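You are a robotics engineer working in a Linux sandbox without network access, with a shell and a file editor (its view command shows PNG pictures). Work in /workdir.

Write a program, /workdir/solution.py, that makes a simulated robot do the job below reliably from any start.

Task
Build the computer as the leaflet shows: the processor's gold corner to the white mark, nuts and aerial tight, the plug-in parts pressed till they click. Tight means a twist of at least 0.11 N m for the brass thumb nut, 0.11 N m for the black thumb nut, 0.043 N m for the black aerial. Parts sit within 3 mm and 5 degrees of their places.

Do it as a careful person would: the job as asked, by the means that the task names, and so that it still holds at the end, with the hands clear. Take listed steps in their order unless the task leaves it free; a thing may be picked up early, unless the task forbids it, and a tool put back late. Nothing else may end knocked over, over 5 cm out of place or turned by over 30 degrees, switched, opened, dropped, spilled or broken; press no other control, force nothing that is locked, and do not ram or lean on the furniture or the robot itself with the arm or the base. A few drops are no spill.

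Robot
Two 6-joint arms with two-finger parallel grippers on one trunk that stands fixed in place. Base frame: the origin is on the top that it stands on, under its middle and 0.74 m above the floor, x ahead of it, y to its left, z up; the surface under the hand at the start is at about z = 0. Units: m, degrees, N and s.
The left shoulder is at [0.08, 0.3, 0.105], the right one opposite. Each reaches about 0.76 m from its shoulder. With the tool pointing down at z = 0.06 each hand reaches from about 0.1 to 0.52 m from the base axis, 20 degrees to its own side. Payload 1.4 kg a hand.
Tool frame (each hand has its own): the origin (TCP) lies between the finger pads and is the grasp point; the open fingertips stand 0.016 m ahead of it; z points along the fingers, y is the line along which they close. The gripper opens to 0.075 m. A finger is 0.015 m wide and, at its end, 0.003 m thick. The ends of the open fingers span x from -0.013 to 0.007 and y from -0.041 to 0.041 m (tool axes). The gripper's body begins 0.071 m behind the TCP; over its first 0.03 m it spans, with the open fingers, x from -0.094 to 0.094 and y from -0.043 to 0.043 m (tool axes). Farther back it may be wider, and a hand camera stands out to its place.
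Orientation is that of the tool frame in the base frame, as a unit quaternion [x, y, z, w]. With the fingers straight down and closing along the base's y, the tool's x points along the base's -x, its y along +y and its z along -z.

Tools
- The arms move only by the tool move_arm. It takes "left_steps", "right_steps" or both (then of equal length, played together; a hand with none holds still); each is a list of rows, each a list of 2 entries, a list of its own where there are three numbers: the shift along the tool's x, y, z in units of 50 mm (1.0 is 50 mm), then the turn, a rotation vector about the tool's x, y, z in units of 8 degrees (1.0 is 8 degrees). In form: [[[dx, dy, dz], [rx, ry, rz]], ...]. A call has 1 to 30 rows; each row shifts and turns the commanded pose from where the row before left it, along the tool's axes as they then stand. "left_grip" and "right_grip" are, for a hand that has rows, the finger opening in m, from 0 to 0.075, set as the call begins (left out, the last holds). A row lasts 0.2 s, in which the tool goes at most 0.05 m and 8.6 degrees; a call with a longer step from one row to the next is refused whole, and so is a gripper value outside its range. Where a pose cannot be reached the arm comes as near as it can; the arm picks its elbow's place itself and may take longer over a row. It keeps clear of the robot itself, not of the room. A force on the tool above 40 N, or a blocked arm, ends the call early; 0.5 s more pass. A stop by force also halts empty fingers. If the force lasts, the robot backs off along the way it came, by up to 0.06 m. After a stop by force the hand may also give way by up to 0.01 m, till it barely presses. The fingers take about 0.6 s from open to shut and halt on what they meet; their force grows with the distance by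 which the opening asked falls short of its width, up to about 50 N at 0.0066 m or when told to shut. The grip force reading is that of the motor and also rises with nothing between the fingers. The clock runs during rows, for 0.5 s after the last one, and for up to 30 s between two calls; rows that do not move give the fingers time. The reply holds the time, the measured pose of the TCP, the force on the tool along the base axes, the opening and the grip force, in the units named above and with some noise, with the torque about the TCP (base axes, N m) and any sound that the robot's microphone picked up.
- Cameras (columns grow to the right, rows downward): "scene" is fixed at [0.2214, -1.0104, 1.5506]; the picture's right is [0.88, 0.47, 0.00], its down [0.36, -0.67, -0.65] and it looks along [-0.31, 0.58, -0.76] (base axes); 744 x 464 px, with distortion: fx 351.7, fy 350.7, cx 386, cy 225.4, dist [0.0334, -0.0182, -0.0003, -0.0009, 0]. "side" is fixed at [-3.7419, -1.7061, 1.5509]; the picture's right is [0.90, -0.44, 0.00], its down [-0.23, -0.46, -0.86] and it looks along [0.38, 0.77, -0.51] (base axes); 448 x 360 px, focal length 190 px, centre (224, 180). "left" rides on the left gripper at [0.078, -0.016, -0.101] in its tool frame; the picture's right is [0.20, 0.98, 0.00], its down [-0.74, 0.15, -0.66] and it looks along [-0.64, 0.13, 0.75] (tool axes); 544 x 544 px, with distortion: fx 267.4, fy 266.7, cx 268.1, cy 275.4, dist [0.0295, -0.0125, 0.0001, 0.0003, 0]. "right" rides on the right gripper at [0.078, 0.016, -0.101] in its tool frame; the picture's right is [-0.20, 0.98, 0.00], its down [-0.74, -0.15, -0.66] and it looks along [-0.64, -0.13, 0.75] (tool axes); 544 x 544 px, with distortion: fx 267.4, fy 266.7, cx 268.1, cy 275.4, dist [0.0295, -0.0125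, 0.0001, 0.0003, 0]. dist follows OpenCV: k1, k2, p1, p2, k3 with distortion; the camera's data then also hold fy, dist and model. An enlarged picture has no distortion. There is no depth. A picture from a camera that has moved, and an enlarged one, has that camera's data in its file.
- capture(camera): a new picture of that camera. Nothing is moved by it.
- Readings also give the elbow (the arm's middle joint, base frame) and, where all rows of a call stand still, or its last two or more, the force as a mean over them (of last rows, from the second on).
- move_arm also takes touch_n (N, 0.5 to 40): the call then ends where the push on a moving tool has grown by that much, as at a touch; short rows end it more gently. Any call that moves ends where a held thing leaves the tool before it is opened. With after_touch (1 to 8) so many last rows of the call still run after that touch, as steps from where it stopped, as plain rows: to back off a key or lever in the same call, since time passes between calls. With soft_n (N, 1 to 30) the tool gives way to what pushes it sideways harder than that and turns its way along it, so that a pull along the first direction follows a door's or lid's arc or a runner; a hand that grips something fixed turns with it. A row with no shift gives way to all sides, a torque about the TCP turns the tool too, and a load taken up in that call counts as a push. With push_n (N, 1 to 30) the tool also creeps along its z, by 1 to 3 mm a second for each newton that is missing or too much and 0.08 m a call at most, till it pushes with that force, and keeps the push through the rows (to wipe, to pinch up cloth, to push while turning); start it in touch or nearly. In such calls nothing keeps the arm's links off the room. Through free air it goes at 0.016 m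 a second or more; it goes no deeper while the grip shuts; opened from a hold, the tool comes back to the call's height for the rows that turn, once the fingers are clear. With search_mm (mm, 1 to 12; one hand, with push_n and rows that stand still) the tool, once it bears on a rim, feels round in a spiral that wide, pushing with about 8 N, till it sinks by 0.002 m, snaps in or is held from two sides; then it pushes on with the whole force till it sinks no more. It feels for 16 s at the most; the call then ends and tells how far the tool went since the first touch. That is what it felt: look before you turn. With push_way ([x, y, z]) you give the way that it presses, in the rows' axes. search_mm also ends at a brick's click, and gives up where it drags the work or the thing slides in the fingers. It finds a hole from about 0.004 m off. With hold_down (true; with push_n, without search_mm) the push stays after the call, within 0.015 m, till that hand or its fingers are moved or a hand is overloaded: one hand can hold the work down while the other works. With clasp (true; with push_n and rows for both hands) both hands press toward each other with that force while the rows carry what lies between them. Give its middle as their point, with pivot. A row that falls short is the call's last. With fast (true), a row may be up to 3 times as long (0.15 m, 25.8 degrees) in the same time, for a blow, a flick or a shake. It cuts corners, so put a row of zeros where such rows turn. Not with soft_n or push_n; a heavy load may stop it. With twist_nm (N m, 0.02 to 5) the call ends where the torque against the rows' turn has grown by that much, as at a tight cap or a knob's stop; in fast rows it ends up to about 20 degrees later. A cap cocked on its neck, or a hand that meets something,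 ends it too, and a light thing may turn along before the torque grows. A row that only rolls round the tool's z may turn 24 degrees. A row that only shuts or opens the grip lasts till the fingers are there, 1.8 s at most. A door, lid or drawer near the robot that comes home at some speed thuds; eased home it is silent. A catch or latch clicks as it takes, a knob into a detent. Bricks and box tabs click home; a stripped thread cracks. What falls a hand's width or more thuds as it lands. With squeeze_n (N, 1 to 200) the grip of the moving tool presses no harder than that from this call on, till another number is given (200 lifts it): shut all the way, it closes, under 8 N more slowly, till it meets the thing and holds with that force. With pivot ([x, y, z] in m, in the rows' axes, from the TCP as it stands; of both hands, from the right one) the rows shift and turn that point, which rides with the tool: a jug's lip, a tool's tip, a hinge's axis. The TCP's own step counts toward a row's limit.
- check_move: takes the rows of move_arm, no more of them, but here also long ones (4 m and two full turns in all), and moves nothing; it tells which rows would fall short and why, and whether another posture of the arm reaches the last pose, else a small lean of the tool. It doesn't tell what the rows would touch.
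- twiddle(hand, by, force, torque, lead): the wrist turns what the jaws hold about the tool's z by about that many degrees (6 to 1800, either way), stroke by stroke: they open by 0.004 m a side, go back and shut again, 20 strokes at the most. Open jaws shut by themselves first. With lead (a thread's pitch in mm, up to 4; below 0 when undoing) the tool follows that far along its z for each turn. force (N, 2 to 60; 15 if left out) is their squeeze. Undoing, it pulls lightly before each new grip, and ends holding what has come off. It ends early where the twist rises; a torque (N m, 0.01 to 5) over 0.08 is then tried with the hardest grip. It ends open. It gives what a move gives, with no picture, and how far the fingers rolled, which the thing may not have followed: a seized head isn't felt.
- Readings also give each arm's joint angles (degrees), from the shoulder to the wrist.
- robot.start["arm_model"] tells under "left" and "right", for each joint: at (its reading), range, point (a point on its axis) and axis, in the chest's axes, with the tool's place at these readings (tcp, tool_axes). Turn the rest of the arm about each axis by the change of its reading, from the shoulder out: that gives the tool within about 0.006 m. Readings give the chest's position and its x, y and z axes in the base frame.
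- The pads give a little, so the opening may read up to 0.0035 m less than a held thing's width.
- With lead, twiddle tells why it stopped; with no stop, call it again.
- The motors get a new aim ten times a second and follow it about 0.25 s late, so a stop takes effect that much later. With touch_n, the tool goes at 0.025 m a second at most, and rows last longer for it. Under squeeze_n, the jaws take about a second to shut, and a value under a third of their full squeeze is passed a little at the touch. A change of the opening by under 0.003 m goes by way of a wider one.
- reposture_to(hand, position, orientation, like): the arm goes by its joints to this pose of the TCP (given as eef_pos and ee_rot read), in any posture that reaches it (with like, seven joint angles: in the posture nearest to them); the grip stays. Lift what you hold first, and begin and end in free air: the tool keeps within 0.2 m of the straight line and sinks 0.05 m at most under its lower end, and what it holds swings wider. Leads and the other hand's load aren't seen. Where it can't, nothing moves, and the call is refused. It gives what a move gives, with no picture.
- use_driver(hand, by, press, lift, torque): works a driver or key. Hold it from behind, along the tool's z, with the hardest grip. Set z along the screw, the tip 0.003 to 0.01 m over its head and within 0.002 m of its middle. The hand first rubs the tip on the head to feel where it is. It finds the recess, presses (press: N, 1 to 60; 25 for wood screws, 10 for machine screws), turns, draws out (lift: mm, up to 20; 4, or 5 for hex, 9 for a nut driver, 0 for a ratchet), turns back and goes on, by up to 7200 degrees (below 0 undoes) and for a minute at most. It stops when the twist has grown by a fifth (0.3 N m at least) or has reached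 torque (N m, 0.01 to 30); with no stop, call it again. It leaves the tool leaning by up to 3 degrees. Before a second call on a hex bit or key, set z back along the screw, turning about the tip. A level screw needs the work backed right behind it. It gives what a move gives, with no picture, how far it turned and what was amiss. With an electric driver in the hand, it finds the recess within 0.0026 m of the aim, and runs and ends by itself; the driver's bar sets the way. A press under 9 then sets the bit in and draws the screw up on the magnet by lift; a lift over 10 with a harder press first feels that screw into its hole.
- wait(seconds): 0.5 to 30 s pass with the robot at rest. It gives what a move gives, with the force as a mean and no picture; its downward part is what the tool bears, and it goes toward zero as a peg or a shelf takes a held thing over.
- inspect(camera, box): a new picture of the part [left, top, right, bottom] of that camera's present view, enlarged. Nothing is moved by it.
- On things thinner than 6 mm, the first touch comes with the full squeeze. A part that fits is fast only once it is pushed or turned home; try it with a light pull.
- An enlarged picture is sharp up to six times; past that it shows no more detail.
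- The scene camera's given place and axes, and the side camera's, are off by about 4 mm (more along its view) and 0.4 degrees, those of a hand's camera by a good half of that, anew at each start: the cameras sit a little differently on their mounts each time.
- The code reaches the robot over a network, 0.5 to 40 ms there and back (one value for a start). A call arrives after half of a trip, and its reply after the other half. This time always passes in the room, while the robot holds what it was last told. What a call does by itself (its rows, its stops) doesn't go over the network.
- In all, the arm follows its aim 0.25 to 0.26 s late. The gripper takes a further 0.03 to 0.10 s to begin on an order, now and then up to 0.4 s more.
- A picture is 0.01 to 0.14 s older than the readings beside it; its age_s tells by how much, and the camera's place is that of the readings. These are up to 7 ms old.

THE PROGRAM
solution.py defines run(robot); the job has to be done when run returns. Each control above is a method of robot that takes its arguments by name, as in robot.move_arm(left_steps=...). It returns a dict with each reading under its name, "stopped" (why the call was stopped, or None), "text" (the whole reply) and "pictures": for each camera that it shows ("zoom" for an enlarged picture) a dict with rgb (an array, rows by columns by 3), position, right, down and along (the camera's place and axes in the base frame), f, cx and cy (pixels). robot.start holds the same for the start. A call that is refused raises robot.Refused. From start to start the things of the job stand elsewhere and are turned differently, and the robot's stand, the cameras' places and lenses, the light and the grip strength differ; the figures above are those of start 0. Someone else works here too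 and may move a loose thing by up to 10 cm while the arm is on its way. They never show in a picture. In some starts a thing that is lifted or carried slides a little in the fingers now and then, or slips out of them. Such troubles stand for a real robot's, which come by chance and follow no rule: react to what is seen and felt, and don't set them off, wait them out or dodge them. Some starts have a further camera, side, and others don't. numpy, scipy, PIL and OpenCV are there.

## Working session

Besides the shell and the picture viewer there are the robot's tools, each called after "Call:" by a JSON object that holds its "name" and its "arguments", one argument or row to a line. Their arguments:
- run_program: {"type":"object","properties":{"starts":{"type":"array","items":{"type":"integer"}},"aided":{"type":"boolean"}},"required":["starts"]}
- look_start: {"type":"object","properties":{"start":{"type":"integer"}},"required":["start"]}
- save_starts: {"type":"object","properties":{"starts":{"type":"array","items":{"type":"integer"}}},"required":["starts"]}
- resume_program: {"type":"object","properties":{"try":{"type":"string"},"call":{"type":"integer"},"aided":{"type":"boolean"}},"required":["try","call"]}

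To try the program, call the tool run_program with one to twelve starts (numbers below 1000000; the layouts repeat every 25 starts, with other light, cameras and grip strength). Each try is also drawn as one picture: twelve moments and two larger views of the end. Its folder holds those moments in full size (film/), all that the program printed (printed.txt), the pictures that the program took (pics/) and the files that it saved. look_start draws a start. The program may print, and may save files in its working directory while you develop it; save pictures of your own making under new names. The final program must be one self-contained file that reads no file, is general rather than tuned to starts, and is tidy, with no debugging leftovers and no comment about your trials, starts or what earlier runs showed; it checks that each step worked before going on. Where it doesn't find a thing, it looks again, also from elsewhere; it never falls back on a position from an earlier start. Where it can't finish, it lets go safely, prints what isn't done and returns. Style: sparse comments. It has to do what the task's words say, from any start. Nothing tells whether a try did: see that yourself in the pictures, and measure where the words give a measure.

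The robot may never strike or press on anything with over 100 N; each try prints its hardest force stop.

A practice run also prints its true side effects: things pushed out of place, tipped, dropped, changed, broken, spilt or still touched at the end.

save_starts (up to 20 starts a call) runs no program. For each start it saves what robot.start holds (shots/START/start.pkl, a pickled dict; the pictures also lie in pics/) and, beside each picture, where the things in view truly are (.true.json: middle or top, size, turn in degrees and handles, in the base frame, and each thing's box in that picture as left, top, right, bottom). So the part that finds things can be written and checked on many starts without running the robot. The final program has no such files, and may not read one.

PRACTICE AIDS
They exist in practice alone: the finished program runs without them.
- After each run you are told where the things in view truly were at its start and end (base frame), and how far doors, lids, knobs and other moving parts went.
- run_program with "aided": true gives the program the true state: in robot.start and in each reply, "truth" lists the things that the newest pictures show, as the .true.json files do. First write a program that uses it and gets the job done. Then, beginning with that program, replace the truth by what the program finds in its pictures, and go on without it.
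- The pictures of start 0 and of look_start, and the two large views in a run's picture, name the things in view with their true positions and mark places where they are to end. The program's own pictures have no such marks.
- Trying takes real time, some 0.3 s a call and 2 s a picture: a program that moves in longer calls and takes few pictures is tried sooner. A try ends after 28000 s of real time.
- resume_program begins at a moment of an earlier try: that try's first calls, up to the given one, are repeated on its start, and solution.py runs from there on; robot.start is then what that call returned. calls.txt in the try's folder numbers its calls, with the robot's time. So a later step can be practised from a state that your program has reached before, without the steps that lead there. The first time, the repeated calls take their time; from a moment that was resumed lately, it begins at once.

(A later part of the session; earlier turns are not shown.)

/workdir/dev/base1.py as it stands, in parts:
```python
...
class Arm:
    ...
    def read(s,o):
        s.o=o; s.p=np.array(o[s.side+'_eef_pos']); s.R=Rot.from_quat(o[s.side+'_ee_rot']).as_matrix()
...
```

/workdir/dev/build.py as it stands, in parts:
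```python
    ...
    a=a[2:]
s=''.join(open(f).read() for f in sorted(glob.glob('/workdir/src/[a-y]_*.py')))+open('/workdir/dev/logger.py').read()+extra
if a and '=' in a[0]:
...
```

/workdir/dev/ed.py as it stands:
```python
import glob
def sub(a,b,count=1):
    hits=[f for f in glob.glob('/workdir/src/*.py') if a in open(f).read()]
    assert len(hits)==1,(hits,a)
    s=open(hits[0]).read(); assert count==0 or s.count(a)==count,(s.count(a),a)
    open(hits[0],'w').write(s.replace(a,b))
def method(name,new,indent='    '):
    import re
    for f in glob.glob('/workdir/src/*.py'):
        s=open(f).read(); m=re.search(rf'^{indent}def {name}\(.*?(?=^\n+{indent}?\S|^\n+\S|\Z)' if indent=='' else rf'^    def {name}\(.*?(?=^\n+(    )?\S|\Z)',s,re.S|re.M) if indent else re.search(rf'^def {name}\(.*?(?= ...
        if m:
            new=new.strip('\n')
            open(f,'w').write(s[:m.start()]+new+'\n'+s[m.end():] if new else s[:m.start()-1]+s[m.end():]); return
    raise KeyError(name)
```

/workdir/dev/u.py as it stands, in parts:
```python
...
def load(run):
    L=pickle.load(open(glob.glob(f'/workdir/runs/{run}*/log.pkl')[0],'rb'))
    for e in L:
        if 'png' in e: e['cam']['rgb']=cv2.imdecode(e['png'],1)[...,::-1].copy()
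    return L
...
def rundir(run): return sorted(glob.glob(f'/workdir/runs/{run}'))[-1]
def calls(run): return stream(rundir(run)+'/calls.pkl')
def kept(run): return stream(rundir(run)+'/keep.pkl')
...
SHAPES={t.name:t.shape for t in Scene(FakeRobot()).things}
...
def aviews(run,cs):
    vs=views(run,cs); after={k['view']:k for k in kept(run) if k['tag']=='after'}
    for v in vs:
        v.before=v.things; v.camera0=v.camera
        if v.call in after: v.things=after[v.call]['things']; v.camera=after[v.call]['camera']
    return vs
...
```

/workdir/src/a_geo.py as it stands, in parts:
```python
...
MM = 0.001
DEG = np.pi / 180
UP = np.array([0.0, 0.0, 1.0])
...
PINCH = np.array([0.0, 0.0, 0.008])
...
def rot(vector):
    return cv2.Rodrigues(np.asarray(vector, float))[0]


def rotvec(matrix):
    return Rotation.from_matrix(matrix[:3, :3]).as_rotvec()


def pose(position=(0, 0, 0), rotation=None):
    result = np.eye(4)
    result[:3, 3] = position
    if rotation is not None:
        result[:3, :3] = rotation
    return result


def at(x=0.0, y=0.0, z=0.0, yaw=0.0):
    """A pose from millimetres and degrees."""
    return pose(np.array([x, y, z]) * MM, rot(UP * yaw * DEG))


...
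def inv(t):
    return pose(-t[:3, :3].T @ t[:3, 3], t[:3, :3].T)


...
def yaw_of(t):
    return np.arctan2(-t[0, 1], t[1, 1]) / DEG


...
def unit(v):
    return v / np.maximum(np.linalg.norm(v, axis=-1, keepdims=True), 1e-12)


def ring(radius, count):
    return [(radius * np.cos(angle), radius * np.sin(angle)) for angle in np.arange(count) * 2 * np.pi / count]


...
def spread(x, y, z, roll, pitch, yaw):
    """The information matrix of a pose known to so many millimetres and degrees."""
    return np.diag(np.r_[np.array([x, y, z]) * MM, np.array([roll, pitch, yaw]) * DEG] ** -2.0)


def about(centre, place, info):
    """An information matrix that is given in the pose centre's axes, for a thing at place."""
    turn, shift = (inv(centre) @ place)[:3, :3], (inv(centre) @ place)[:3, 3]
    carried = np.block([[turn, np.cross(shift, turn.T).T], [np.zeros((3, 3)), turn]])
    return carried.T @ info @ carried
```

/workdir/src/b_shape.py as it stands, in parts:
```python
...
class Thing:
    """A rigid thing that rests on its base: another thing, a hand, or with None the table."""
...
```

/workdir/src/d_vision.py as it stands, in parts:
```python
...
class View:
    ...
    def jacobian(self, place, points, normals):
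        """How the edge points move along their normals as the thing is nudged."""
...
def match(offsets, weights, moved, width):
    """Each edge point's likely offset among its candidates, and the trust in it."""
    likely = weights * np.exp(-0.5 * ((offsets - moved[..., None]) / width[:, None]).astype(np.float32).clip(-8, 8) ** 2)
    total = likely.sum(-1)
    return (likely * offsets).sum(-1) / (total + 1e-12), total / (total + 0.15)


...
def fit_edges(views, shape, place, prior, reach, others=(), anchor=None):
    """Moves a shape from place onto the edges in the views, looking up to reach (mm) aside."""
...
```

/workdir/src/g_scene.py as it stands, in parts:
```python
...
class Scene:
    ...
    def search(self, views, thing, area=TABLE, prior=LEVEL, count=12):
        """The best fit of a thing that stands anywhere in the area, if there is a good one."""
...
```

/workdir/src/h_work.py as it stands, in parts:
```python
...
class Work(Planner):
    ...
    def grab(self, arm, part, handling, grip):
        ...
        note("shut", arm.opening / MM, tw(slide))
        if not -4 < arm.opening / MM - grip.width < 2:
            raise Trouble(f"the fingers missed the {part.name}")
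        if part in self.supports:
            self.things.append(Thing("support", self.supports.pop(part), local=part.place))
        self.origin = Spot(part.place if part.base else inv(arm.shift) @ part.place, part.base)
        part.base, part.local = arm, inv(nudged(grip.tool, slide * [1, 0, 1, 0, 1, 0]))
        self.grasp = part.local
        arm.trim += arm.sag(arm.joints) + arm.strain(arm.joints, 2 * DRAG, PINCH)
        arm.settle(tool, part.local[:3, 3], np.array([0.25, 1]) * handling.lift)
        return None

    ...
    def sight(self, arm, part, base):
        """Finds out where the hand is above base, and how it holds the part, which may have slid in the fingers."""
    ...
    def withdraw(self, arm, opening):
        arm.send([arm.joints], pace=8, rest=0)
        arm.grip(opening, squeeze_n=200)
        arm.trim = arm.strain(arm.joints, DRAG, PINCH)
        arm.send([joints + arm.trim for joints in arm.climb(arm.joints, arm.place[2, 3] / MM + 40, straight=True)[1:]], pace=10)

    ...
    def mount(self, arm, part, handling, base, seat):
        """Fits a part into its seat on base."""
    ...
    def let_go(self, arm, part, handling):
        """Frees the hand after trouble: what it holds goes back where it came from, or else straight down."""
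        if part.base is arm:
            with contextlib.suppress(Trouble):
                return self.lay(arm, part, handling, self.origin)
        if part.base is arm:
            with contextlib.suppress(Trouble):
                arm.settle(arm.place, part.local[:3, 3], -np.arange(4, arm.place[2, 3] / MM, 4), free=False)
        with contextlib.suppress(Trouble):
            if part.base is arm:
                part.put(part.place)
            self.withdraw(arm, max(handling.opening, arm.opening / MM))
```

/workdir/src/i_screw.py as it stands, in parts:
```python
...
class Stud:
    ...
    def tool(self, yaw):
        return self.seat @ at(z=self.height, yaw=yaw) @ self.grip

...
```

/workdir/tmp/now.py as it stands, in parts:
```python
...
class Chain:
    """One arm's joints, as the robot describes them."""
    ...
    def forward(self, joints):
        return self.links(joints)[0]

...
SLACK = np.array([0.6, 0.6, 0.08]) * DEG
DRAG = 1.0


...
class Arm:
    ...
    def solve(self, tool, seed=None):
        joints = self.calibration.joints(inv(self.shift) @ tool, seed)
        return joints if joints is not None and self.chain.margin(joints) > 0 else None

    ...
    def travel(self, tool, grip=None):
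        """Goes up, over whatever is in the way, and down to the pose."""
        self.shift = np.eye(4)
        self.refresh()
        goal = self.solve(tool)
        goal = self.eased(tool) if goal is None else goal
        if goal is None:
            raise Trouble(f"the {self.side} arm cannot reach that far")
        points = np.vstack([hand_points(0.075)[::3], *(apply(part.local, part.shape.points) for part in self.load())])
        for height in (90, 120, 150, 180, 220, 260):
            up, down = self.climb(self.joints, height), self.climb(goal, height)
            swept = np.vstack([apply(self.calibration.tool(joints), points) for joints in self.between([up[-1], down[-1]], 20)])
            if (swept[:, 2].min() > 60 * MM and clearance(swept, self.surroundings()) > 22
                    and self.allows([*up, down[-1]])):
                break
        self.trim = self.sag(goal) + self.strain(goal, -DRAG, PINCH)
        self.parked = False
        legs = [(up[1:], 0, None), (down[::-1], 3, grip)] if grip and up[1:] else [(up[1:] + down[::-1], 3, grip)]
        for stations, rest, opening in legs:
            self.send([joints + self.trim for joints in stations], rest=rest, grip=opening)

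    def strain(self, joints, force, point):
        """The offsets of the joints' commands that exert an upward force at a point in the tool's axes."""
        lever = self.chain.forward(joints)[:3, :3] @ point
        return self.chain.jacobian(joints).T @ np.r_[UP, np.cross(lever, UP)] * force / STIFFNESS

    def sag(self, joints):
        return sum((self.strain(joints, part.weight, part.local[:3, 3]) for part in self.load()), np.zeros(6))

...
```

View /workdir/tmp/a.png

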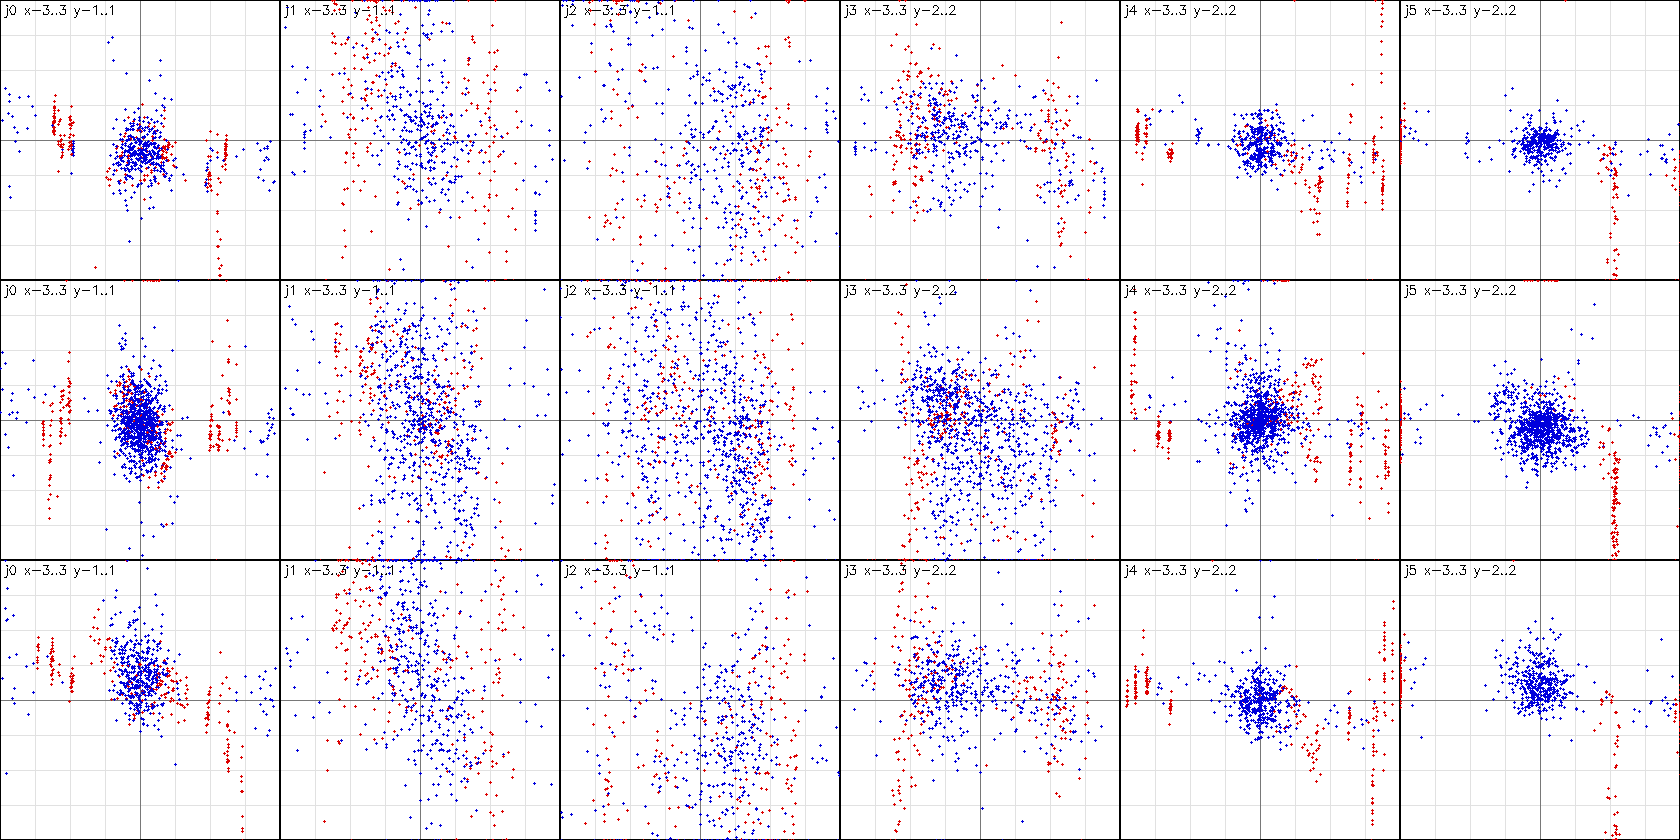

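```bash
cd /workdir; ./py <<'E'
import re
F=pickle.load(open('/workdir/tmp/fric.pkl','rb')); np.set_printoptions(precision=2,suppress=True,linewidth=200)
for run in F:
    st=calls(run)[0][3] if 0 else pickle.load(open(rundir(run)+'/calls.pkl','rb'))[3]; ch=Chain(st['arm_model']['right'],np.array(st['chest position']))
    L=open(rundir(run)+'/log.txt').read().split('\n'); free=set(); on=True; last=0
    for l in L:
        m=re.match(r'\[(\d+)\]',l)
        if not m: continue
        n=int(m[1])
        if on: free|=set(range(last+1,n))
        last=n-1
        if ' shut ' in l or 'stroke' in l: on=False
        if ' check ' in l: on=True; last=n-4
    A=F[run]; A=A[(A[:,0]==1)&(A[:,-1]==0)&np.isin(A[:,1],list(free))]
    qc,q,qc2,q2=[A[:,3+6*k:9+6*k] for k in range(4)]
    e=np.array([(ch.forward(a)-ch.forward(b))[:3,3]/MM for a,b in zip(q2,qc2)]); J=np.array([ch.jacobian(a)[:3]*DEG/MM for a in q2])
    ok=np.abs(e).max(1)<7; s=np.tanh((q2-q)/DEG/.3)
    if ok.sum()<60: continue
    X0=J[ok][:,:,:5].reshape(-1,5); X1=np.concatenate([J[:,:,:5],(J*s[:,None])[:,:,:5]],2)[ok].reshape(-1,10); y=e[ok].ravel()
    o=[]
    for X in (X0,X1):
        w=np.linalg.solve(X.T@X+30*np.eye(X.shape[1]),X.T@y); o.append((y-X@w).reshape(-1,3).std(0))
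    print(run,ok.sum(),e[ok].std(0),*o,w[:5],w[5:])
E
```

```text
022_start2 145 [1.02 1.14 1.99] [1.15 1.08 1.94] [1.04 1.13 1.29] [-0.17  0.05 -0.25  0.28  0.09] [-0.08 -0.28 -0.25 -0.13 -0.14]
022_start26 126 [1.17 0.89 1.88] [1.18 0.89 1.76] [1.09 0.87 1.45] [-0.06  0.22 -0.16  0.21 -0.06] [-0.07 -0.25 -0.13 -0.09 -0.19]
022_start31 141 [1.01 0.87 1.53] [0.9  0.86 1.5 ] [0.83 0.85 1.17] [-0.12  0.04 -0.14  0.17 -0.25] [-0.07 -0.22 -0.17 -0.16 -0.17]
022_start38 144 [1.33 0.97 1.99] [1.35 1.01 1.89] [1.27 0.97 1.68] [ 0.04  0.21 -0.05  0.26 -0.2 ] [-0.01 -0.2  -0.12 -0.21 -0.14]
022_start40 139 [1.13 0.92 1.99] [1.1  1.02 1.9 ] [1.1  1.01 1.64] [ 0.04  0.09 -0.21  0.09  0.13] [-0.08 -0.22 -0.14 -0.06 -0.07]
022_start42 155 [0.74 0.83 1.84] [0.73 0.82 1.84] [0.7  0.83 1.34] [-0.05 -0.03 -0.07  0.14 -0.16] [-0.03 -0.28 -0.18 -0.14 -0.11]
022_start44 141 [0.94 1.01 1.43] [0.83 1.01 1.36] [0.83 0.99 1.09] [ 0.01  0.18 -0.11  0.06 -0.21] [-0.04 -0.2  -0.12 -0.12 -0.15]
022_start46 139 [0.83 1.23 2.12] [1.12 1.16 1.95] [1.05 1.15 1.53] [ 0.14  0.3  -0.33  0.26 -0.15] [-0.08 -0.29 -0.12 -0.23 -0.13]
022_start48 139 [1.13 1.03 1.92] [1.14 1.14 1.75] [0.98 1.16 1.45] [ 0.01  0.23 -0.26  0.39 -0.11] [-0.05 -0.26 -0.13 -0.2  -0.15]
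```

```bash
cd /workdir; for s in 2 31 38 40 42 44 46 48; do echo "-- $s"; sed -n '/===== boot/,/held/p' runs/022_start$s/log.txt | grep -v '>>' | awk '/choose/{print $(NF-5),$(NF-4),$(NF-3),$(NF-2),$(NF-1),$NF} /settle 24.7|settle 0 |shut|settle 4.0|settle 16.0|held/{$1="";print}' | cut -c1-130; done
```

```text
-- 2
(-3 -18 140 24 89 0)
 settle 24.7 (-4.56 -2.25 -0.68) (-0.03 1.02 0.27) (0.6 0.4 0.9)
 settle 0 (0.62 -0.1 0.4) (0.07 0.43 -0.06) (0 0.3 0.7)
 shut 17.0 (-0.43 -0.16 0.41 0.01 0.54 0.06)
 settle 4.0 (1.6 0.17 -2.05) (-0.04 0.18 -0.1) (-0.2 0.5 -1.7)
 settle 16.0 (6.42 0.41 1.87) (0.02 -1.13 -0.07) (-0.5 -0.4 -0.7)
 held 0.64 (0.07 -0.18 0.08 0.04 -0.01 -0.32) 0.78 (-4.53 -0.98 5.69 0.01 6.16 -0.1)
-- 31
(-2 -17 139 25 84 -4)
 settle 24.7 (-3.62 -0.48 -1.64) (-0.02 1.01 -0.4) (-0.5 1.7 1.5)
 settle 0 (-0.44 0.18 -0.81) (-0.19 0.75 0.14) (0.4 0.3 1.2)
 shut 17.1 (0.74 0.53 0.5 0.01 0.76 -0.18)
 settle 4.0 (1.5 0.76 0.42) (-0.2 0.13 0.24) (1.4 -1 1.5)
 settle 16.0 (5.57 -0.15 2.94) (-0.15 -0.92 0.21) (-0.4 -0.2 -2.1)
 held 0.63 (0.27 0.09 0.38 0 -0.09 -0.02) 0.83 (-3.9 -0.62 4.99 -0.48 6.71 0.2)
-- 38
(-13 -17 138 25 72 -25)
 settle 24.7 (-5.89 1.51 -4.39) (-0.12 1.17 -0.24) (0.1 0.8 2)
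 settle 0 (0.63 -0.19 -0.07) (0.15 0.32 0.15) (-0.5 0.3 0.6)
 shut 17.1 (-0.49 -0.2 0.41 -0.43 0.24 -0.05)
 settle 4.0 (3.14 -0.17 0.59) (0.2 -0.04 0.15) (-0.4 0.4 -1.4)
 settle 16.0 (5.52 -1 1.76) (-0.01 -1.06 0.14) (0.3 0.9 -1.1)
 held 0.6 (0.37 -0.47 0.22 0 0.01 -0.21) 0.79 (-1.63 -0.63 3.19 0.07 -5.37 -0.35)
-- 40
(-1 -23 139 28 94 8)
 settle 24.7 (-2.71 -0.08 1.07) (0.11 0.65 0.28) (0.4 1.1 1.1)
 settle 0 (-0.71 0.23 -0.19) (0.15 0.8 0.06) (0.8 0.3 0)
 shut 17.2 (0.66 0.03 -0.11 -0.07 0.81 -0.03)
 settle 4.0 (2.62 -0.27 1.24) (-0.01 -0.06 -0.09) (1 -0.6 0.7)
 settle 16.0 (5.59 -0.35 1.91) (0.04 -1.05 -0.08) (1.1 0.4 -0.9)
 held 0.67 (0.72 -0.14 0.62 0.04 -0.09 -0.32) 0.75 (-0.39 -0.11 2.03 0.45 -0.73 -0.41)
-- 42
(1 -25 143 23 94 7)
 settle 24.7 (-4.67 -0.34 -2.31) (-0.28 1.14 0.4) (1 0.3 0.9)
 settle 0 (-0.3 0.6 -0.15) (-0.09 0.23 -0.13) (-0.6 -0.6 1.1)
 shut 17.0 (0.43 -0.27 0.02 0.16 0.12 0.04)
 settle 4.0 (2.98 0 0.89) (-0.24 -0.37 -0.17) (-1.1 -1.3 -0.7)
 settle 16.0 (5.36 0.63 2.93) (-0.08 -1.22 -0.11) (0.6 -0.6 -2)
 held 0.68 (0.52 -0.48 0.32 0.01 0.01 -0.09) 0.78 (-2.41 -0.67 3.86 0.05 0.1 -0.18)
-- 44
(6 -17 139 25 99 14)
 settle 24.7 (-3.51 1.25 -3.36) (0.09 1.02 0.18) (0 -0.8 1.8)
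 settle 0 (-0.37 0.02 -0.6) (0.13 0.29 -0.15) (0 0.4 -0.1)
 shut 17.2 (0.56 -0.1 0.58 0.05 0.53 0.15)
 settle 4.0 (1.8 -0.57 -0.34) (0.17 0.04 -0.01) (-0.6 0 -1.3)
 settle 16.0 (4.18 -0.39 2.57) (0.29 -0.92 0.05) (1.2 0.8 -3.3)
 held 0.67 (0.42 0.21 0.31 0.01 0.04 -0.12) 0.7 (-1.24 -0.18 2.22 0.11 0.55 0.09)
-- 46
(-11 -12 135 23 79 -12)
 settle 24.7 (-3.16 2.91 -4.12) (-0.04 0.94 -0.44) (0.2 0.1 0.1)
 settle 0 (0.52 0.46 -1.12) (0.3 0.49 0.03) (0.1 0.7 1.2)
 shut 17.2 (0.06 -0.62 1.3 -0.24 0.37 0.27)
 settle 4.0 (2.48 -1.32 1.43) (0.47 -0.22 -0.05) (0.1 2 -0.1)
 settle 16.0 (5.56 -1.5 2.52) (0.15 -1.18 -0.07) (-1.2 0 -1.7)
 held 0.57 (0.21 -0.23 0.07 -0.01 0.06 0.1) 0.74 (-0.71 -0.32 1.74 0.09 -4.26 -0.04)
-- 48
(-9 -16 138 22 80 -10)
 settle 24.7 (-5.87 1.19 -2.56) (-0.12 1.22 -0.02) (0.3 0 0.7)
 settle 0 (-0.46 -0.25 -0.59) (-0.09 0.5 -0.04) (-0.1 -0.5 0.8)
 shut 17.1 (0.6 -0.11 0.12 0.07 0.51 0)
 settle 4.0 (1.68 -0.6 0.22) (-0.07 0.03 -0.05) (-1.3 0.9 -1.5)
 settle 16.0 (6.87 -0.31 2.96) (-0.21 -1.21 0.11) (0.5 -1.1 -1.6)
 held 0.64 (0.29 -0.39 0.18 0.01 0.01 0.02) 0.74 (-2.71 -0.58 3.83 0 0.15 -0.03)
```

```bash
cd /workdir; ./py <<'E'
import re
F=pickle.load(open('/workdir/tmp/fric.pkl','rb')); np.set_printoptions(precision=2,suppress=True,linewidth=200)
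for run,step in (('022_start48','boot'),('022_start48','aerial'),('022_start48','first memory')):
    st=pickle.load(open(rundir(run)+'/calls.pkl','rb'))[3]; ch=Chain(st['arm_model']['right'],np.array(st['chest position']))
    L=open(rundir(run)+'/log.txt').read(); L=L[L.index('===== '+step):]
    a=int(re.search(r'\[(\d+)\] choose',L)[1]); b=int(re.search(r'\[(\d+)\] held',L)[1]); A=F[run]; print(step)
    for r in A[(A[:,1]>a)&(A[:,1]<b)&(A[:,0]==1)]:
        qc,q,qc2,q2=[r[3+6*k:9+6*k] for k in range(4)]; T,Tc=ch.forward(q2),ch.forward(qc2)
        print(int(r[1]),int(r[2]),(q2[1:4]/DEG).round(),(q2-q)[1:4]/DEG,'lag',(q2-qc2)[1:4]/DEG,(T-Tc)[:3,3]/MM,round(rotvec(T[:3,:3]@Tc[:3,:3].T)[1]/DEG,2))
E
```

```text
boot
1012 2 [34. 53. 83.] [ 1.9  -9.47  8.43] lag [-0.41  0.87 -0.7 ] [-0.26  0.19 -0.87] -0.04
1013 23 [-16. 130.  32.] [-50.47  76.16 -51.05] lag [-0.58  0.21  0.2 ] [-1.58  1.59  1.02] -0.09
1016 2 [-15. 132.  29.] [ 1.03  2.01 -3.07] lag [-0.5  -0.03  0.5 ] [-1.59  0.39  1.6 ] 0.02
1017 2 [-15. 132.  28.] [ 0.18  0.62 -0.68] lag [-0.48  0.01  0.57] [-1.97  0.98  1.2 ] 0.14
1018 2 [-15. 133.  27.] [ 0.35  0.55 -1.23] lag [-0.61  0.12  0.69] [-2.88  0.83  1.02] 0.22
1019 3 [-13. 134.  24.] [ 1.54  1.16 -2.96] lag [-0.16 -0.03  0.32] [-0.9   0.96  0.38] 0.14
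1020 3 [-13. 136.  22.] [ 0.38  1.65 -2.05] lag [-0.33 -0.05  0.5 ] [-1.36  0.46  0.97] 0.16
1021 2 [-13. 136.  21.] [ 0.09  0.61 -0.8 ] lag [-0.45  0.22  0.25] [-1.76  0.34  0.39] 0.05
1022 5 [-13. 136.  21.] [-0.01 -0.01  0.02] lag [-0.47  0.21  0.27] [-1.76  0.44  0.49] 0.05
1023 5 [-13. 135.  22.] [-0.23 -0.74  0.51] lag [0.01 0.79 0.92] [-7.52  0.39 -6.63] 1.73
1024 5 [-14. 133.  24.] [-1.07 -2.13  1.95] lag [ 0.1   0.61 -0.25] [-2.07  0.36 -3.89] 0.48
1026 28 [45. 48. 64.] [ 59.07 -85.21  40.42] lag [ 0.95 -0.6   0.84] [-2.22  0.2  -6.09] 0.86
aerial
1059 23 [-11. 116.  44.] [-53.92  70.58 -21.2 ] lag [-0.29  0.44  0.3 ] [-2.76  1.93 -1.68] 0.58
1062 1 [-10. 117.  42.] [ 0.51  0.39 -1.5 ] lag [-0.62  0.35  0.23] [-2.46  0.85  0.71] 0.01
1063 2 [-10. 117.  41.] [-0.04  0.8  -0.76] lag [-0.69  0.49  0.16] [-2.93  0.35  0.32] 0.01
1064 2 [-10. 117.  41.] [ 0.54 -0.02 -0.76] lag [-0.58  0.23  0.36] [-2.58  0.12  1.07] 0.08
1065 3 [ -9. 119.  38.] [ 0.5   1.73 -2.47] lag [-0.63  0.06  0.46] [-2.13  0.46  2.16] -0.05
1066 3 [ -9. 121.  35.] [ 0.51  2.32 -2.84] lag [-0.53  0.24  0.18] [-1.7   0.61  1.02] -0.05
1067 3 [ -9. 123.  33.] [ 0.32  1.88 -2.2 ] lag [-0.59  0.13  0.35] [-1.69  0.91  1.72] -0.04
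1068 2 [ -9. 124.  33.] [-0.    0.62 -0.48] lag [-0.71  0.34  0.39] [-2.75  1.39  1.01] 0.1
1069 5 [ -9. 124.  32.] [-0.02  0.03 -0.06] lag [-0.73  0.38  0.32] [-2.76  0.98  0.99] 0.07
1070 5 [ -9. 123.  33.] [-0.07 -1.06  0.35] lag [-0.31  0.75  0.81] [-6.29  2.37 -4.26] 1.27
1071 3 [ -9. 121.  35.] [-0.78 -1.72  1.74] lag [-0.21  0.87 -0.16] [-3.05  1.38 -3.94] 0.57
1073 30 [33. 60. 57.] [ 42.6  -61.44  22.14] lag [ 0.11  1.31 -0.72] [-1.85  0.24 -7.47] 0.51
1074 2 [33. 60. 57.] [-0.02  0.04 -0.01] lag [ 0.08  1.34 -0.74] [-1.95  0.24 -7.47] 0.51
first memory
786 18 [22. 86. 63.] [ 35.49  -9.28 -22.39] lag [-0.7   0.43 -0.16] [-1.05 -0.06  2.3 ] -0.45
789 2 [23. 90. 59.] [ 0.47  3.15 -3.39] lag [-0.22 -0.23  0.54] [-1.01 -0.02  2.33] 0.09
790 2 [23. 90. 59.] [-0.03  0.59 -0.68] lag [-0.35 -0.18  0.51] [-1.09  0.49  2.94] -0.02
791 2 [23. 91. 58.] [ 0.53  0.36 -0.89] lag [-0.29 -0.18  0.44] [-0.89  0.83  2.55] -0.02
792 3 [23. 92. 56.] [ 0.37  1.13 -1.51] lag [-0.27 -0.16  0.4 ] [-0.77  0.8   2.32] -0.02
793 3 [24. 93. 55.] [ 0.27  0.98 -1.25] lag [-0.32 -0.3   0.6 ] [-0.77  0.87  3.28] -0.02
794 2 [24. 93. 54.] [ 0.11  0.5  -0.61] lag [-0.35 -0.18  0.51] [-1.    1.24  2.95] -0.02
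795 5 [24. 93. 54.] [ 0.09 -0.07 -0.03] lag [-0.26 -0.25  0.48] [-0.6   1.04  2.65] -0.02
796 3 [24. 92. 55.] [-0.24 -0.75  0.89] lag [ 0.28  0.45 -0.1 ] [-2.31  0.74 -3.61] 0.6
797 7 [23. 89. 60.] [-0.81 -3.47  4.39] lag [ 0.35  0.5  -0.11] [-2.24  0.24 -4.32] 0.72
799 19 [40. 62. 73.] [ 16.83 -27.02  12.99] lag [0.31 0.29 0.05] [-2.87  0.62 -3.42] 0.65
```

```bash
cd /workdir; cat > /tmp/e.py <<'E'
import sys; sys.path.insert(0,'/workdir/dev')
from ed import *
sub("DRAG = 1.0\n","FRICTION = 0.28 * DEG\n")
sub("self.trim = self.sag(goal) + self.strain(goal, -DRAG, PINCH)","self.trim = self.sag(goal) - self.drag(goal)")
sub("    def sag(self, joints):\n",'''    def drag(self, joints):
        """The offsets of the joints' commands that overcome their friction on the way up."""
        return FRICTION * np.tanh(2 * np.linalg.solve(self.chain.jacobian(joints), np.r_[UP, 0, 0, 0]))

    def sag(self, joints):
''')
sub("arm.trim += arm.sag(arm.joints) + arm.strain(arm.joints, 2 * DRAG, PINCH)","arm.trim += arm.sag(arm.joints) + 2 * arm.drag(arm.joints)")
sub("arm.trim = arm.strain(arm.joints, DRAG, PINCH)","arm.trim = arm.drag(arm.joints)")
sub("max(handling.opening, arm.opening / MM))","max(handling.opening, arm.opening / MM + 6))")
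E
python /tmp/e.py; grep -n DRAG src/*; cat dev/t_sight.py; sed -n '149,162p;186,215p' dev/u.py | cut -c1-220
```

```text
from u import *
import re,sys
out=[]
for r in runs(sys.argv[1]):
    cs=tagged(r,'','held'); ks={k['call'] for k in kept(r) if k['tag']=='view'}
    VS={v.call:v for v in aviews(r,[c for x in cs for c in (x-1,x) if c in ks])}; last=None
    for c in cs:
        vs=[VS[x] for x in (c-1,c) if x in VS]; v=vs[-1]
        name,P0=[(n,p) for n,p,h in v.before if h][0]; tool0=v.camera0@inv(v.mount); tool=v.camera@inv(v.mount)
        if last is None or last[0]!=name or c-last[1]>45: grasp=inv(tool0)@P0
        last=name,c
        if name=='network card' and r<'025': continue
        for w in vs: w.camera=v.camera
        P=tool@grasp; S=SHAPES[name]; others=[Thing(n,SHAPES[n],local=p) for n,p,h in v.things if p is not None and not h and n in SHAPES and n!='robot']
        pinch=tool@pose(PINCH); depth=np.r_[unit(PINCH-v.mount[:3,3]),0,0,0]/(0.12*MM)
        lev=at(*pinch[:3,3]/MM,yaw_of(pinch))
        F=[fit_edges(vs,S,P,about(f,P,pr),re,others) for f,pr,re in ((pinch,spread(1,.3,1,.1,.1,.3)+np.outer(depth,depth),4),(lev,spread(.7,.3,6,.1,.3,.3),12),(pinch,spread(5,.3,5,.3,6,.3),12))]
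        t=[t for t in v.truth or [] if all(w in t['name'] for w in name.split())]
        t=min(t,key=lambda t:np.linalg.norm(t['centre'][:2]-P[:2,3]),default=None)
        out.append((r,c,name,[f.merit for f in F],[tw(twist_between(P,f.place)) for f in F],t and (t['foot_top_z'][0]*1000-P[2,3]*1000,t['tilt'])))
pickle.dump(out,open('/workdir/tmp/sight.pkl','wb'))
def picmap(run):
    fs=sorted((int(p.split('/')[-1].split('_')[0]),p) for p in glob.glob(rundir(run)+'/pics/*.png'))
    ks=[c[0] for c in calls(run) if c[1] in ('capture','inspect') and 'pictures' in c[3]]
    return dict(zip(ks[::-1],[p for n,p in fs][::-1]))
def views(run, only=None):
    d=rundir(run); C={c[0]:c for c in calls(run)}; out=[]
    pics=picmap(run)
    ks=[k for k in kept(run) if k['tag']=='view']; off=0
    for k in ks:
        if only is not None and k['call'] not in only: continue
        o=C[k['call']][3]; p=dict(list(o['pictures'].values())[0]); p['rgb']=cv2.imread(pics[k['call']+off])[...,::-1]
        v=View(p,k['camera']); v.mask_hand(k['mount'],k['opening']); v.__dict__.update({a:b for a,b in k.items() if a!='camera'}); v.truth=o.get('truth'); out.append(v)
    return out
def tp(t): return tw(np.r_[t[:3, 3], rotvec(t)])

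SHAPES={t.name:t.shape for t in Scene(FakeRobot()).things}
def overlay(v,names=None,k=1):
    its=[(SHAPES[n],p) for n,p,h in v.things if p is not None and n in SHAPES and n!='robot' and (names is None or n in names)]
    return draw(v,its,k)[::-1,::-1]
def peek(run,cs=None,last=6,names=None,raw=False,out='a',cols=3,scale=1,gamma=.8):
    ks=[k['call'] for k in kept(run) if k['tag']=='view']; vs=views(run,cs or ks[-last:])
    after={k['view']:k for k in kept(run) if k['tag']=='after'}
    for v in vs:
        if v.call in after: v.things=after[v.call]['things']; v.camera=after[v.call]['camera']
    show([(255*(v.rgb[::-1,::-1]/255.)**gamma).astype(np.uint8) if raw else overlay(v,names) for v in vs],labels=[v.call for v in vs],out=out,cols=cols,scale=scale)
def track(run,side):
    C=calls(run); s=C[0][3]; ch=Chain(s['arm_model'][side],np.array(s['chest position']))
    rd=lambda o:pose(o[side+'_eef_pos'],Rotation.from_quat(o[side+'_ee_rot']).as_matrix())
    T=rd(s); out=[]
    for n,name,kw,o in C[1:]:
        if side+'_steps' in kw and name=='move_arm':
            for a,b in kw[side+'_steps']: T=T@pose(np.array(a)*.05,rot(np.array(b)*8*DEG))
            q0=np.array(o[side+'_joint angles'])[MOVING_JOINTS]*DEG
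            out.append((n,ch.inverse(T,q0)/DEG,ch.inverse(rd(o),q0)/DEG,q0/DEG,o))
    return ch,out
def staged(n,cls=None):
    job=(cls or Job)(FakeRobot(n)); L=layout(n)
    def P(name,k=0,z=None):
        p=L[name][k].copy()
        if z is not None: p[2,3]=z*MM
        return p
    for t,name in ((job.frame,'computer frame'),(job.board,'main board'),(job.processor,'processor'),(job.sink,'heat sink'),(job.fan,'cooling fan'),(job.supply,'power supply')):
        if name in L: t.put(P(name,0,t.height))
    for ts,name in ((job.brass,'brass thumb nut'),(job.black,'black thumb nut')):
```

```bash
cd /workdir; ls runs | sed 's/_.*//' | uniq -c | tail -12; ./py <<'E'
S=pickle.load(open('/workdir/tmp/sight.pkl','rb')); np.set_printoptions(precision=1,suppress=True,linewidth=200)
import collections
Z=collections.defaultdict(list)
for r,c,n,m,t,tr in S:
    if tr: Z[n].append(tr[0])
print({n:(round(np.median(z),1),round(np.std(z),1),len(z)) for n,z in Z.items()})
last=None
for r,c,n,m,t,tr in S:
    if tr and (abs(tr[0]-np.median(Z[n]))>2 or tr[1]>2) and last!=(r,n):
        last=r,n; print(r,c,n,np.round(m,2).tolist(),*t,np.round(tr,1))
E
```

```text
      6 013
      1 014
      1 015
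      6 016
      6 017
      1 018
      1 019
     12 020
      3 021
     12 022
      8 023
     10 024
{'main board': (np.float64(-2.2), np.float64(1.8), 27), 'brass nut': (np.float64(0.8), np.float64(0.5), 52), 'processor': (np.float64(0.9), np.float64(0.5), 22), 'heat sink': (np.float64(-0.5), np.float64(0.4), 20), 'black nut': (np.float64(0.1), np.float64(0.8), 41), 'power supply': (np.float64(-1.0), np.float64(0.8), 20), 'fan': (np.float64(-1.1), np.float64(0.5), 18), 'memory stick': (np.float64(-0.2), np.float64(0.8), 42), 'disk': (np.float64(1.3), np.float64(2.0), 36), 'boot stick': (np.float64(-0.0), np.float64(0.5), 17), 'aerial': (np.float64(0.2), np.float64(0.6), 16)}
022_start38 90 main board [0.51, 0.76, 0.75] [ 0.3  0.8 -2.1 -0.1 -0.4  0.4] [-0.2 -0.2 -3.9 -0.8 -0.1  0.1] [-0.2 -0.2 -3.9 -0.9 -0.2  0.1] [-7.2  1. ]
022_start38 975 disk [0.52, 0.96, 0.96] [-1.7  0.1 -2.   0.   0.3  0.1] [ 0.9  0.2 -6.1  0.1 -1.7 -0. ] [ 0.9  0.3 -5.9  0.2 -1.9  0.1] [-5.  1.]
022_start40 1406 memory stick [0.22, 0.43, 0.71] [-0.7  0.1 -0.6  0.   0.   0.9] [-1.   1.4  7.8  0.4  0.3  1.2] [-7.9  0.9  4.   0.4  9.8 -0. ] [-2.4  2. ]
022_start46 900 disk [0.61, 0.95, 0.95] [ 1.2  0.3  2.6  0.1  0.1 -0.1] [ 0.1  0.   3.8  0.  -0.9  0. ] [ 0.1  0.1  3.9  0.  -1.   0.1] [4.8 1. ]
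022_start48 939 disk [0.86, 0.95, 0.95] [ 0.9  0.2  2.2  0.1  0.  -0.2] [ 1.2  0.2  2.9  0.1 -0.9 -0. ] [ 1.2  0.3  3.   0.2 -1.1  0.1] [3.8 0. ]
```

```bash
cd /workdir; grep -n "def aviews" -A12 dev/u.py | cut -c1-200; grep -n "def tagged" -A8 dev/u.py | cut -c1-200; sed -n '/===== first memory/,/===== second/p' runs/022_start44/log.txt | sed -n '/held/,$p' | cut -c1-150; grep -n "def enter" -A32 runs/022_start44/solution.py | tail -18
```

```text
221:def aviews(run,cs):
222-    vs=views(run,cs); after={k['view']:k for k in kept(run) if k['tag']=='after'}
223-    for v in vs:
224-        v.before=v.things; v.camera0=v.camera
225-        if v.call in after: v.things=after[v.call]['things']; v.camera=after[v.call]['camera']
226-    return vs
227-def placeof(v,name,k=None):
228-    c=[(h,p) for n,p,h in v.things if n==name and p is not None]
229-    return max(c,key=lambda c:c[0])[1] if k is None else c[k][1]
230-def crop(v,point,half=45,size=400,items=(),gamma=.7):
231-    import copy
232-    c=v.project(point); k=size/(2*half); w=copy.copy(v)
233-    M=np.array([[k,0,-k*(c[0]-half)],[0,k,-k*(c[1]-half)]])
237:def tagged(run,step,tag):
238-    import re
239-    out=[];on=False
240-    for l in open(rundir(run)+'/log.txt'):
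241-        if '=====' in l: on=step in l
242-        m=re.match(r'\[(\d+)\] '+tag,l)
243-        if on and m: out.append(int(m.group(1)))
244-    return out
245-def runs(pat): return [d.split('/')[-1] for d in sorted(glob.glob('/workdir/runs/'+pat))]
[775] held 0.54 (-0.33 -0.26 -0.24 -0.09 -0.01 -0.06) 0.59 (0.26 0.28 0.58 0.88 -1.25 -0.35)
[776]   settle 15 (-1.14 -1.58 -8.93) (-0.57 0.71 -0.08) (2.6 1.9 0.9)
[777]   settle 12 (-0.5 0.28 -4.1) (-0.35 0.48 0.05) (-1.3 -2.2 -2.2)
[779] base 0.73 0.73 (-0.36 -0.26 0.09 -0.1 0.01 0.09)
[779] held 0.51 (-0.01 -0.01 0.01 0.06 0 -0.02) 0.55 (0.4 0.35 2.1 0.94 -1.11 -0.34)
[779] TRUE  (354 25 45) yaw -90.0 tilt 1 (28 63) 
[780]   settle 10.5 (-0.16 0.16 -2.52) (-0.17 0.5 -0.04) (-0.7 -1.5 -1)
[781]   settle 9.5 (0.69 0.7 -0.58) (0.05 0.27 -0.02) (-0.5 -1.8 -0.4)
[782]   settle 8.5 (1.11 -1.3 0.99) (-0.39 0.39 -0.28) (-8.8 -9 -4.4)
[783]   settle 7.5 (-0.18 0.02 1.76) (-0.39 0.5 -0.17) (0.4 -1 0.5)
[784]   settle 6.5 (-0.18 0.02 2.76) (-0.39 0.5 -0.17) (-0.8 -0.4 0.1)
[785]   press 2.5 (-0.08 -0.82 3.41) (-0.88 0.73 0.14) (-1.1 -1 0.2)
[786]   press 2.5 (0.13 0.02 0.43) (-0.65 0.61 0.16) (1.1 0.9 0.3)
[787]   settle -1.0 (0.02 0.36 1.29) (-0.41 0.27 0.06) (3 1.8 0.9)
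[788]   press 4 (0.5 -0.02 -0.5) (-0.53 0.16 0.04) (-2.3 -2.8 2.4)
[789]   press 4 (0.3 0.19 -0.51) (-0.53 0.16 0.04) (-1.8 -2.4 1.6)
[790] >> move_arm 1192.9 None heard: snap
[790]   press 7 (0.81 -0.64 -1.82) (-0.86 0.16 -0.1) (-2.8 -2.6 4.1)
[791]   press 0 (0.83 -0.49 -0.92) (-0.62 0.28 -0.19) (-0.4 -0.4 -0.4)
[796] base 0.59 0.58 (1.3 0.7 -0.16 -0.01 -0.08 -0.23)
[796] check memory stick 0.71 (1.21 -0.02 -0.5 -0.01 0.09 0.21)
[796] TRUE  (354 25 37) yaw -90.0 tilt 0 (20 54) 
[796] sits True
[796] ===== second memory stick 1199.3
1357-    def offers(self, arm, part, handling, base, goal):
1358-        """Yields each time that the held part has entered its seat; lifts it out again for the next time."""
1359-        rise, arm.heard = handling.rise, ""
1360-        arm.travel(raised(goal @ inv(part.local), rise + 16))
1361-        self.sight(arm, part, base)
1362-        for offset in [(0, 0)] * 2 + ring(1.2, 5):
1363-            arm.settle(goal @ inv(part.local), part.local[:3, 3], rise + np.array([9, 6]))
1364-            self.sight(arm, part, base)
1365-            tool, point, trim = at(*offset) @ goal @ inv(part.local), part.local[:3, 3], arm.trim.copy()
1366-            truth(self, part)
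1367-            if self.enter(arm, tool, point, handling):
1368-                yield pose((part.place[:3, 3] - apply(tool, point)) * [1, 1, 0]) @ tool, point
1369-            note("MISSED", offset)
1370-            arm.trim = trim
1371-            arm.go(raised(tool, arm.above(tool, point)), raised(tool, rise + 12), pace=4, rest=0)
1372-        raise Trouble(f"the {part.name} does not go in")
1373-
1374-    def withdraw(self, arm, opening):
```

```bash
cd /workdir; cat > dev/t_entry.py <<'E'
"""caches, for each entered part, the last sighting's views, the grasp and the true in-hand pose by where it entered"""
from u import *
import re,sys
out=[]
vec=lambda l:np.array(re.search(r'\(([^)]*)\)',l)[1].split(),float)
W=[(0,0)]*3+ring(1.3,7)+[(0,0)]*2+ring(2.2,10)+[(0,0)]
for r in sum((runs(p) for p in sys.argv[1:]),[]):
    for block in open(rundir(r)+'/log.txt').read().split('=====')[1:]:
        if 'RETRY' in block or ' held ' not in block: continue
        L=[l for l in block.split('\n') if '>>' not in l and 'TRUE' not in l]; hs=[i for i,l in enumerate(L) if ' held ' in l]
        c0,c=[int(L[i][1:].split(']')[0]) for i in (hs[0],hs[-1])]; rest=L[hs[-1]+1:]; k=0; n=0
        off=([(0,0)]*2+ring(1.2,5))[block.count('MISSED')]; h=1e9
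        while k<8 and 'settle' in rest[k] and (k==0 or abs(float(rest[k].split()[2])-float(rest[0].split()[2])+[0,1,2,3,4,5,6.5,8.5][k])<.02): p=vec(rest[k]); k+=1
        while 'press' in rest[k]: p=vec(rest[k])+np.r_[W[n],0]; k+=1; n+=1
        q=0
        while 'settle' in rest[k] or 'press' in rest[k]: q=vec(rest[k]); k+=1
        res=np.r_[(p+q)[:2]+off,q[2]]
        ks={k['call'] for k in kept(r) if k['tag']=='view'}
        VS={v.call:v for v in aviews(r,[x for x in (c0,c-1,c) if x in ks])}; vs=[VS[x] for x in (c-1,c) if x in VS]; v=vs[-1]; v0=VS[c0]
        name,P0=[(n,p) for n,p,h in v0.before if h][0]; tool=v.camera@inv(v.mount); P=tool@inv(v0.camera0@inv(v0.mount))@P0
        if name=='network card' and r<'025': continue
        old=[p for n_,p,h in v.things if h][0]
        for w in vs: w.camera=v.camera; w.image=None; w.truth=None
        out.append(dict(run=r,call=c,name=name,step=block.split('\n')[0].rsplit(' ',1)[0].strip(),views=vs,tool=tool,P=P,old=old,true=at(*-res)@old,wiggles=n,misses=block.count('MISSED')))
pickle.dump(out,open('/workdir/tmp/entry.pkl','wb'))
E
cat >> dev/u.py <<'E'
def entries():
    E=pickle.load(open('/workdir/tmp/entry.pkl','rb'))
    for e in E: e['others']=[Thing(n,SHAPES[n],local=p) for n,p,h in e['views'][-1].things if p is not None and not h and n in SHAPES and n!='robot']
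    return E
def lit(e):
    import copy
    vs=[copy.copy(v) for v in e['views']]
    for v in vs: v.image=cv2.GaussianBlur(v.rgb.astype(np.float32),(0,0),0.7)
    return vs
def err(e,place): return rot(-UP*yaw_of(e['tool'])*DEG)@(place-e['true'])[:3,3]/MM
E
cd dev; time python t_entry.py '022*'; cd ..; ./py <<'E'
import collections; np.set_printoptions(precision=1,suppress=True,linewidth=200)
R=collections.defaultdict(list)
for e in entries():
    vs=lit(e); v=vs[-1]; P=e['P']; pinch=e['tool']@pose(PINCH); depth=np.r_[unit(PINCH-v.mount[:3,3]),0,0,0]/(0.12*MM); lev=at(*pinch[:3,3]/MM,yaw_of(pinch))
    F=[fit_edges(vs,SHAPES[e['name']],P,about(f,P,pr),re,e['others']) for f,pr,re in ((pinch,spread(1,.3,1,.1,.1,.3)+np.outer(depth,depth),4),(pinch,spread(5,.3,5,.1,.3,.3),12),(pinch,spread(5,.3,5,.3,6,.3),12))]
    R[e['step']].append(np.r_[err(e,P),*[err(e,f.place) for f in F],[f.merit for f in F],e['wiggles']+23*e['misses']])
for s,A in R.items():
    A=np.array(A); m=np.median(A,0); sd=A.std(0)
    print(f'{s[:16]:16}',len(A),' | '.join(' '.join(f'{m[3*k+i]:4.1f}±{sd[3*k+i]:.1f}' for i in ((0,1,2) if k<2 else (0,2))) for k in range(4)),m[12:15].round(2).tolist(),A[:,15].astype(int))
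E
```

```text
Traceback (most recent call last):
  File "/workdir/dev/t_entry.py", line 11, in <module>
    c0,c=[int(L[i][1:].split(']')[0]) for i in (hs[0],hs[-1])]; rest=L[hs[-1]+1:]; k=0; n=0
                                                ~~^^^
IndexError: list index out of range

real	0m23.398s
user	0m23.128s
sys	0m0.707s
Traceback (most recent call last):
  File "/workdir/dev/_tmp9217.py", line 4, in <module>
    for e in entries():
             ~~~~~~~^^
  File "/workdir/dev/u.py", line 271, in entries
    E=pickle.load(open('/workdir/tmp/entry.pkl','rb'))
                  ~~~~^^^^^^^^^^^^^^^^^^^^^^^^^^^^^^^
FileNotFoundError: [Errno 2] No such file or directory: '/workdir/tmp/entry.pkl'
```

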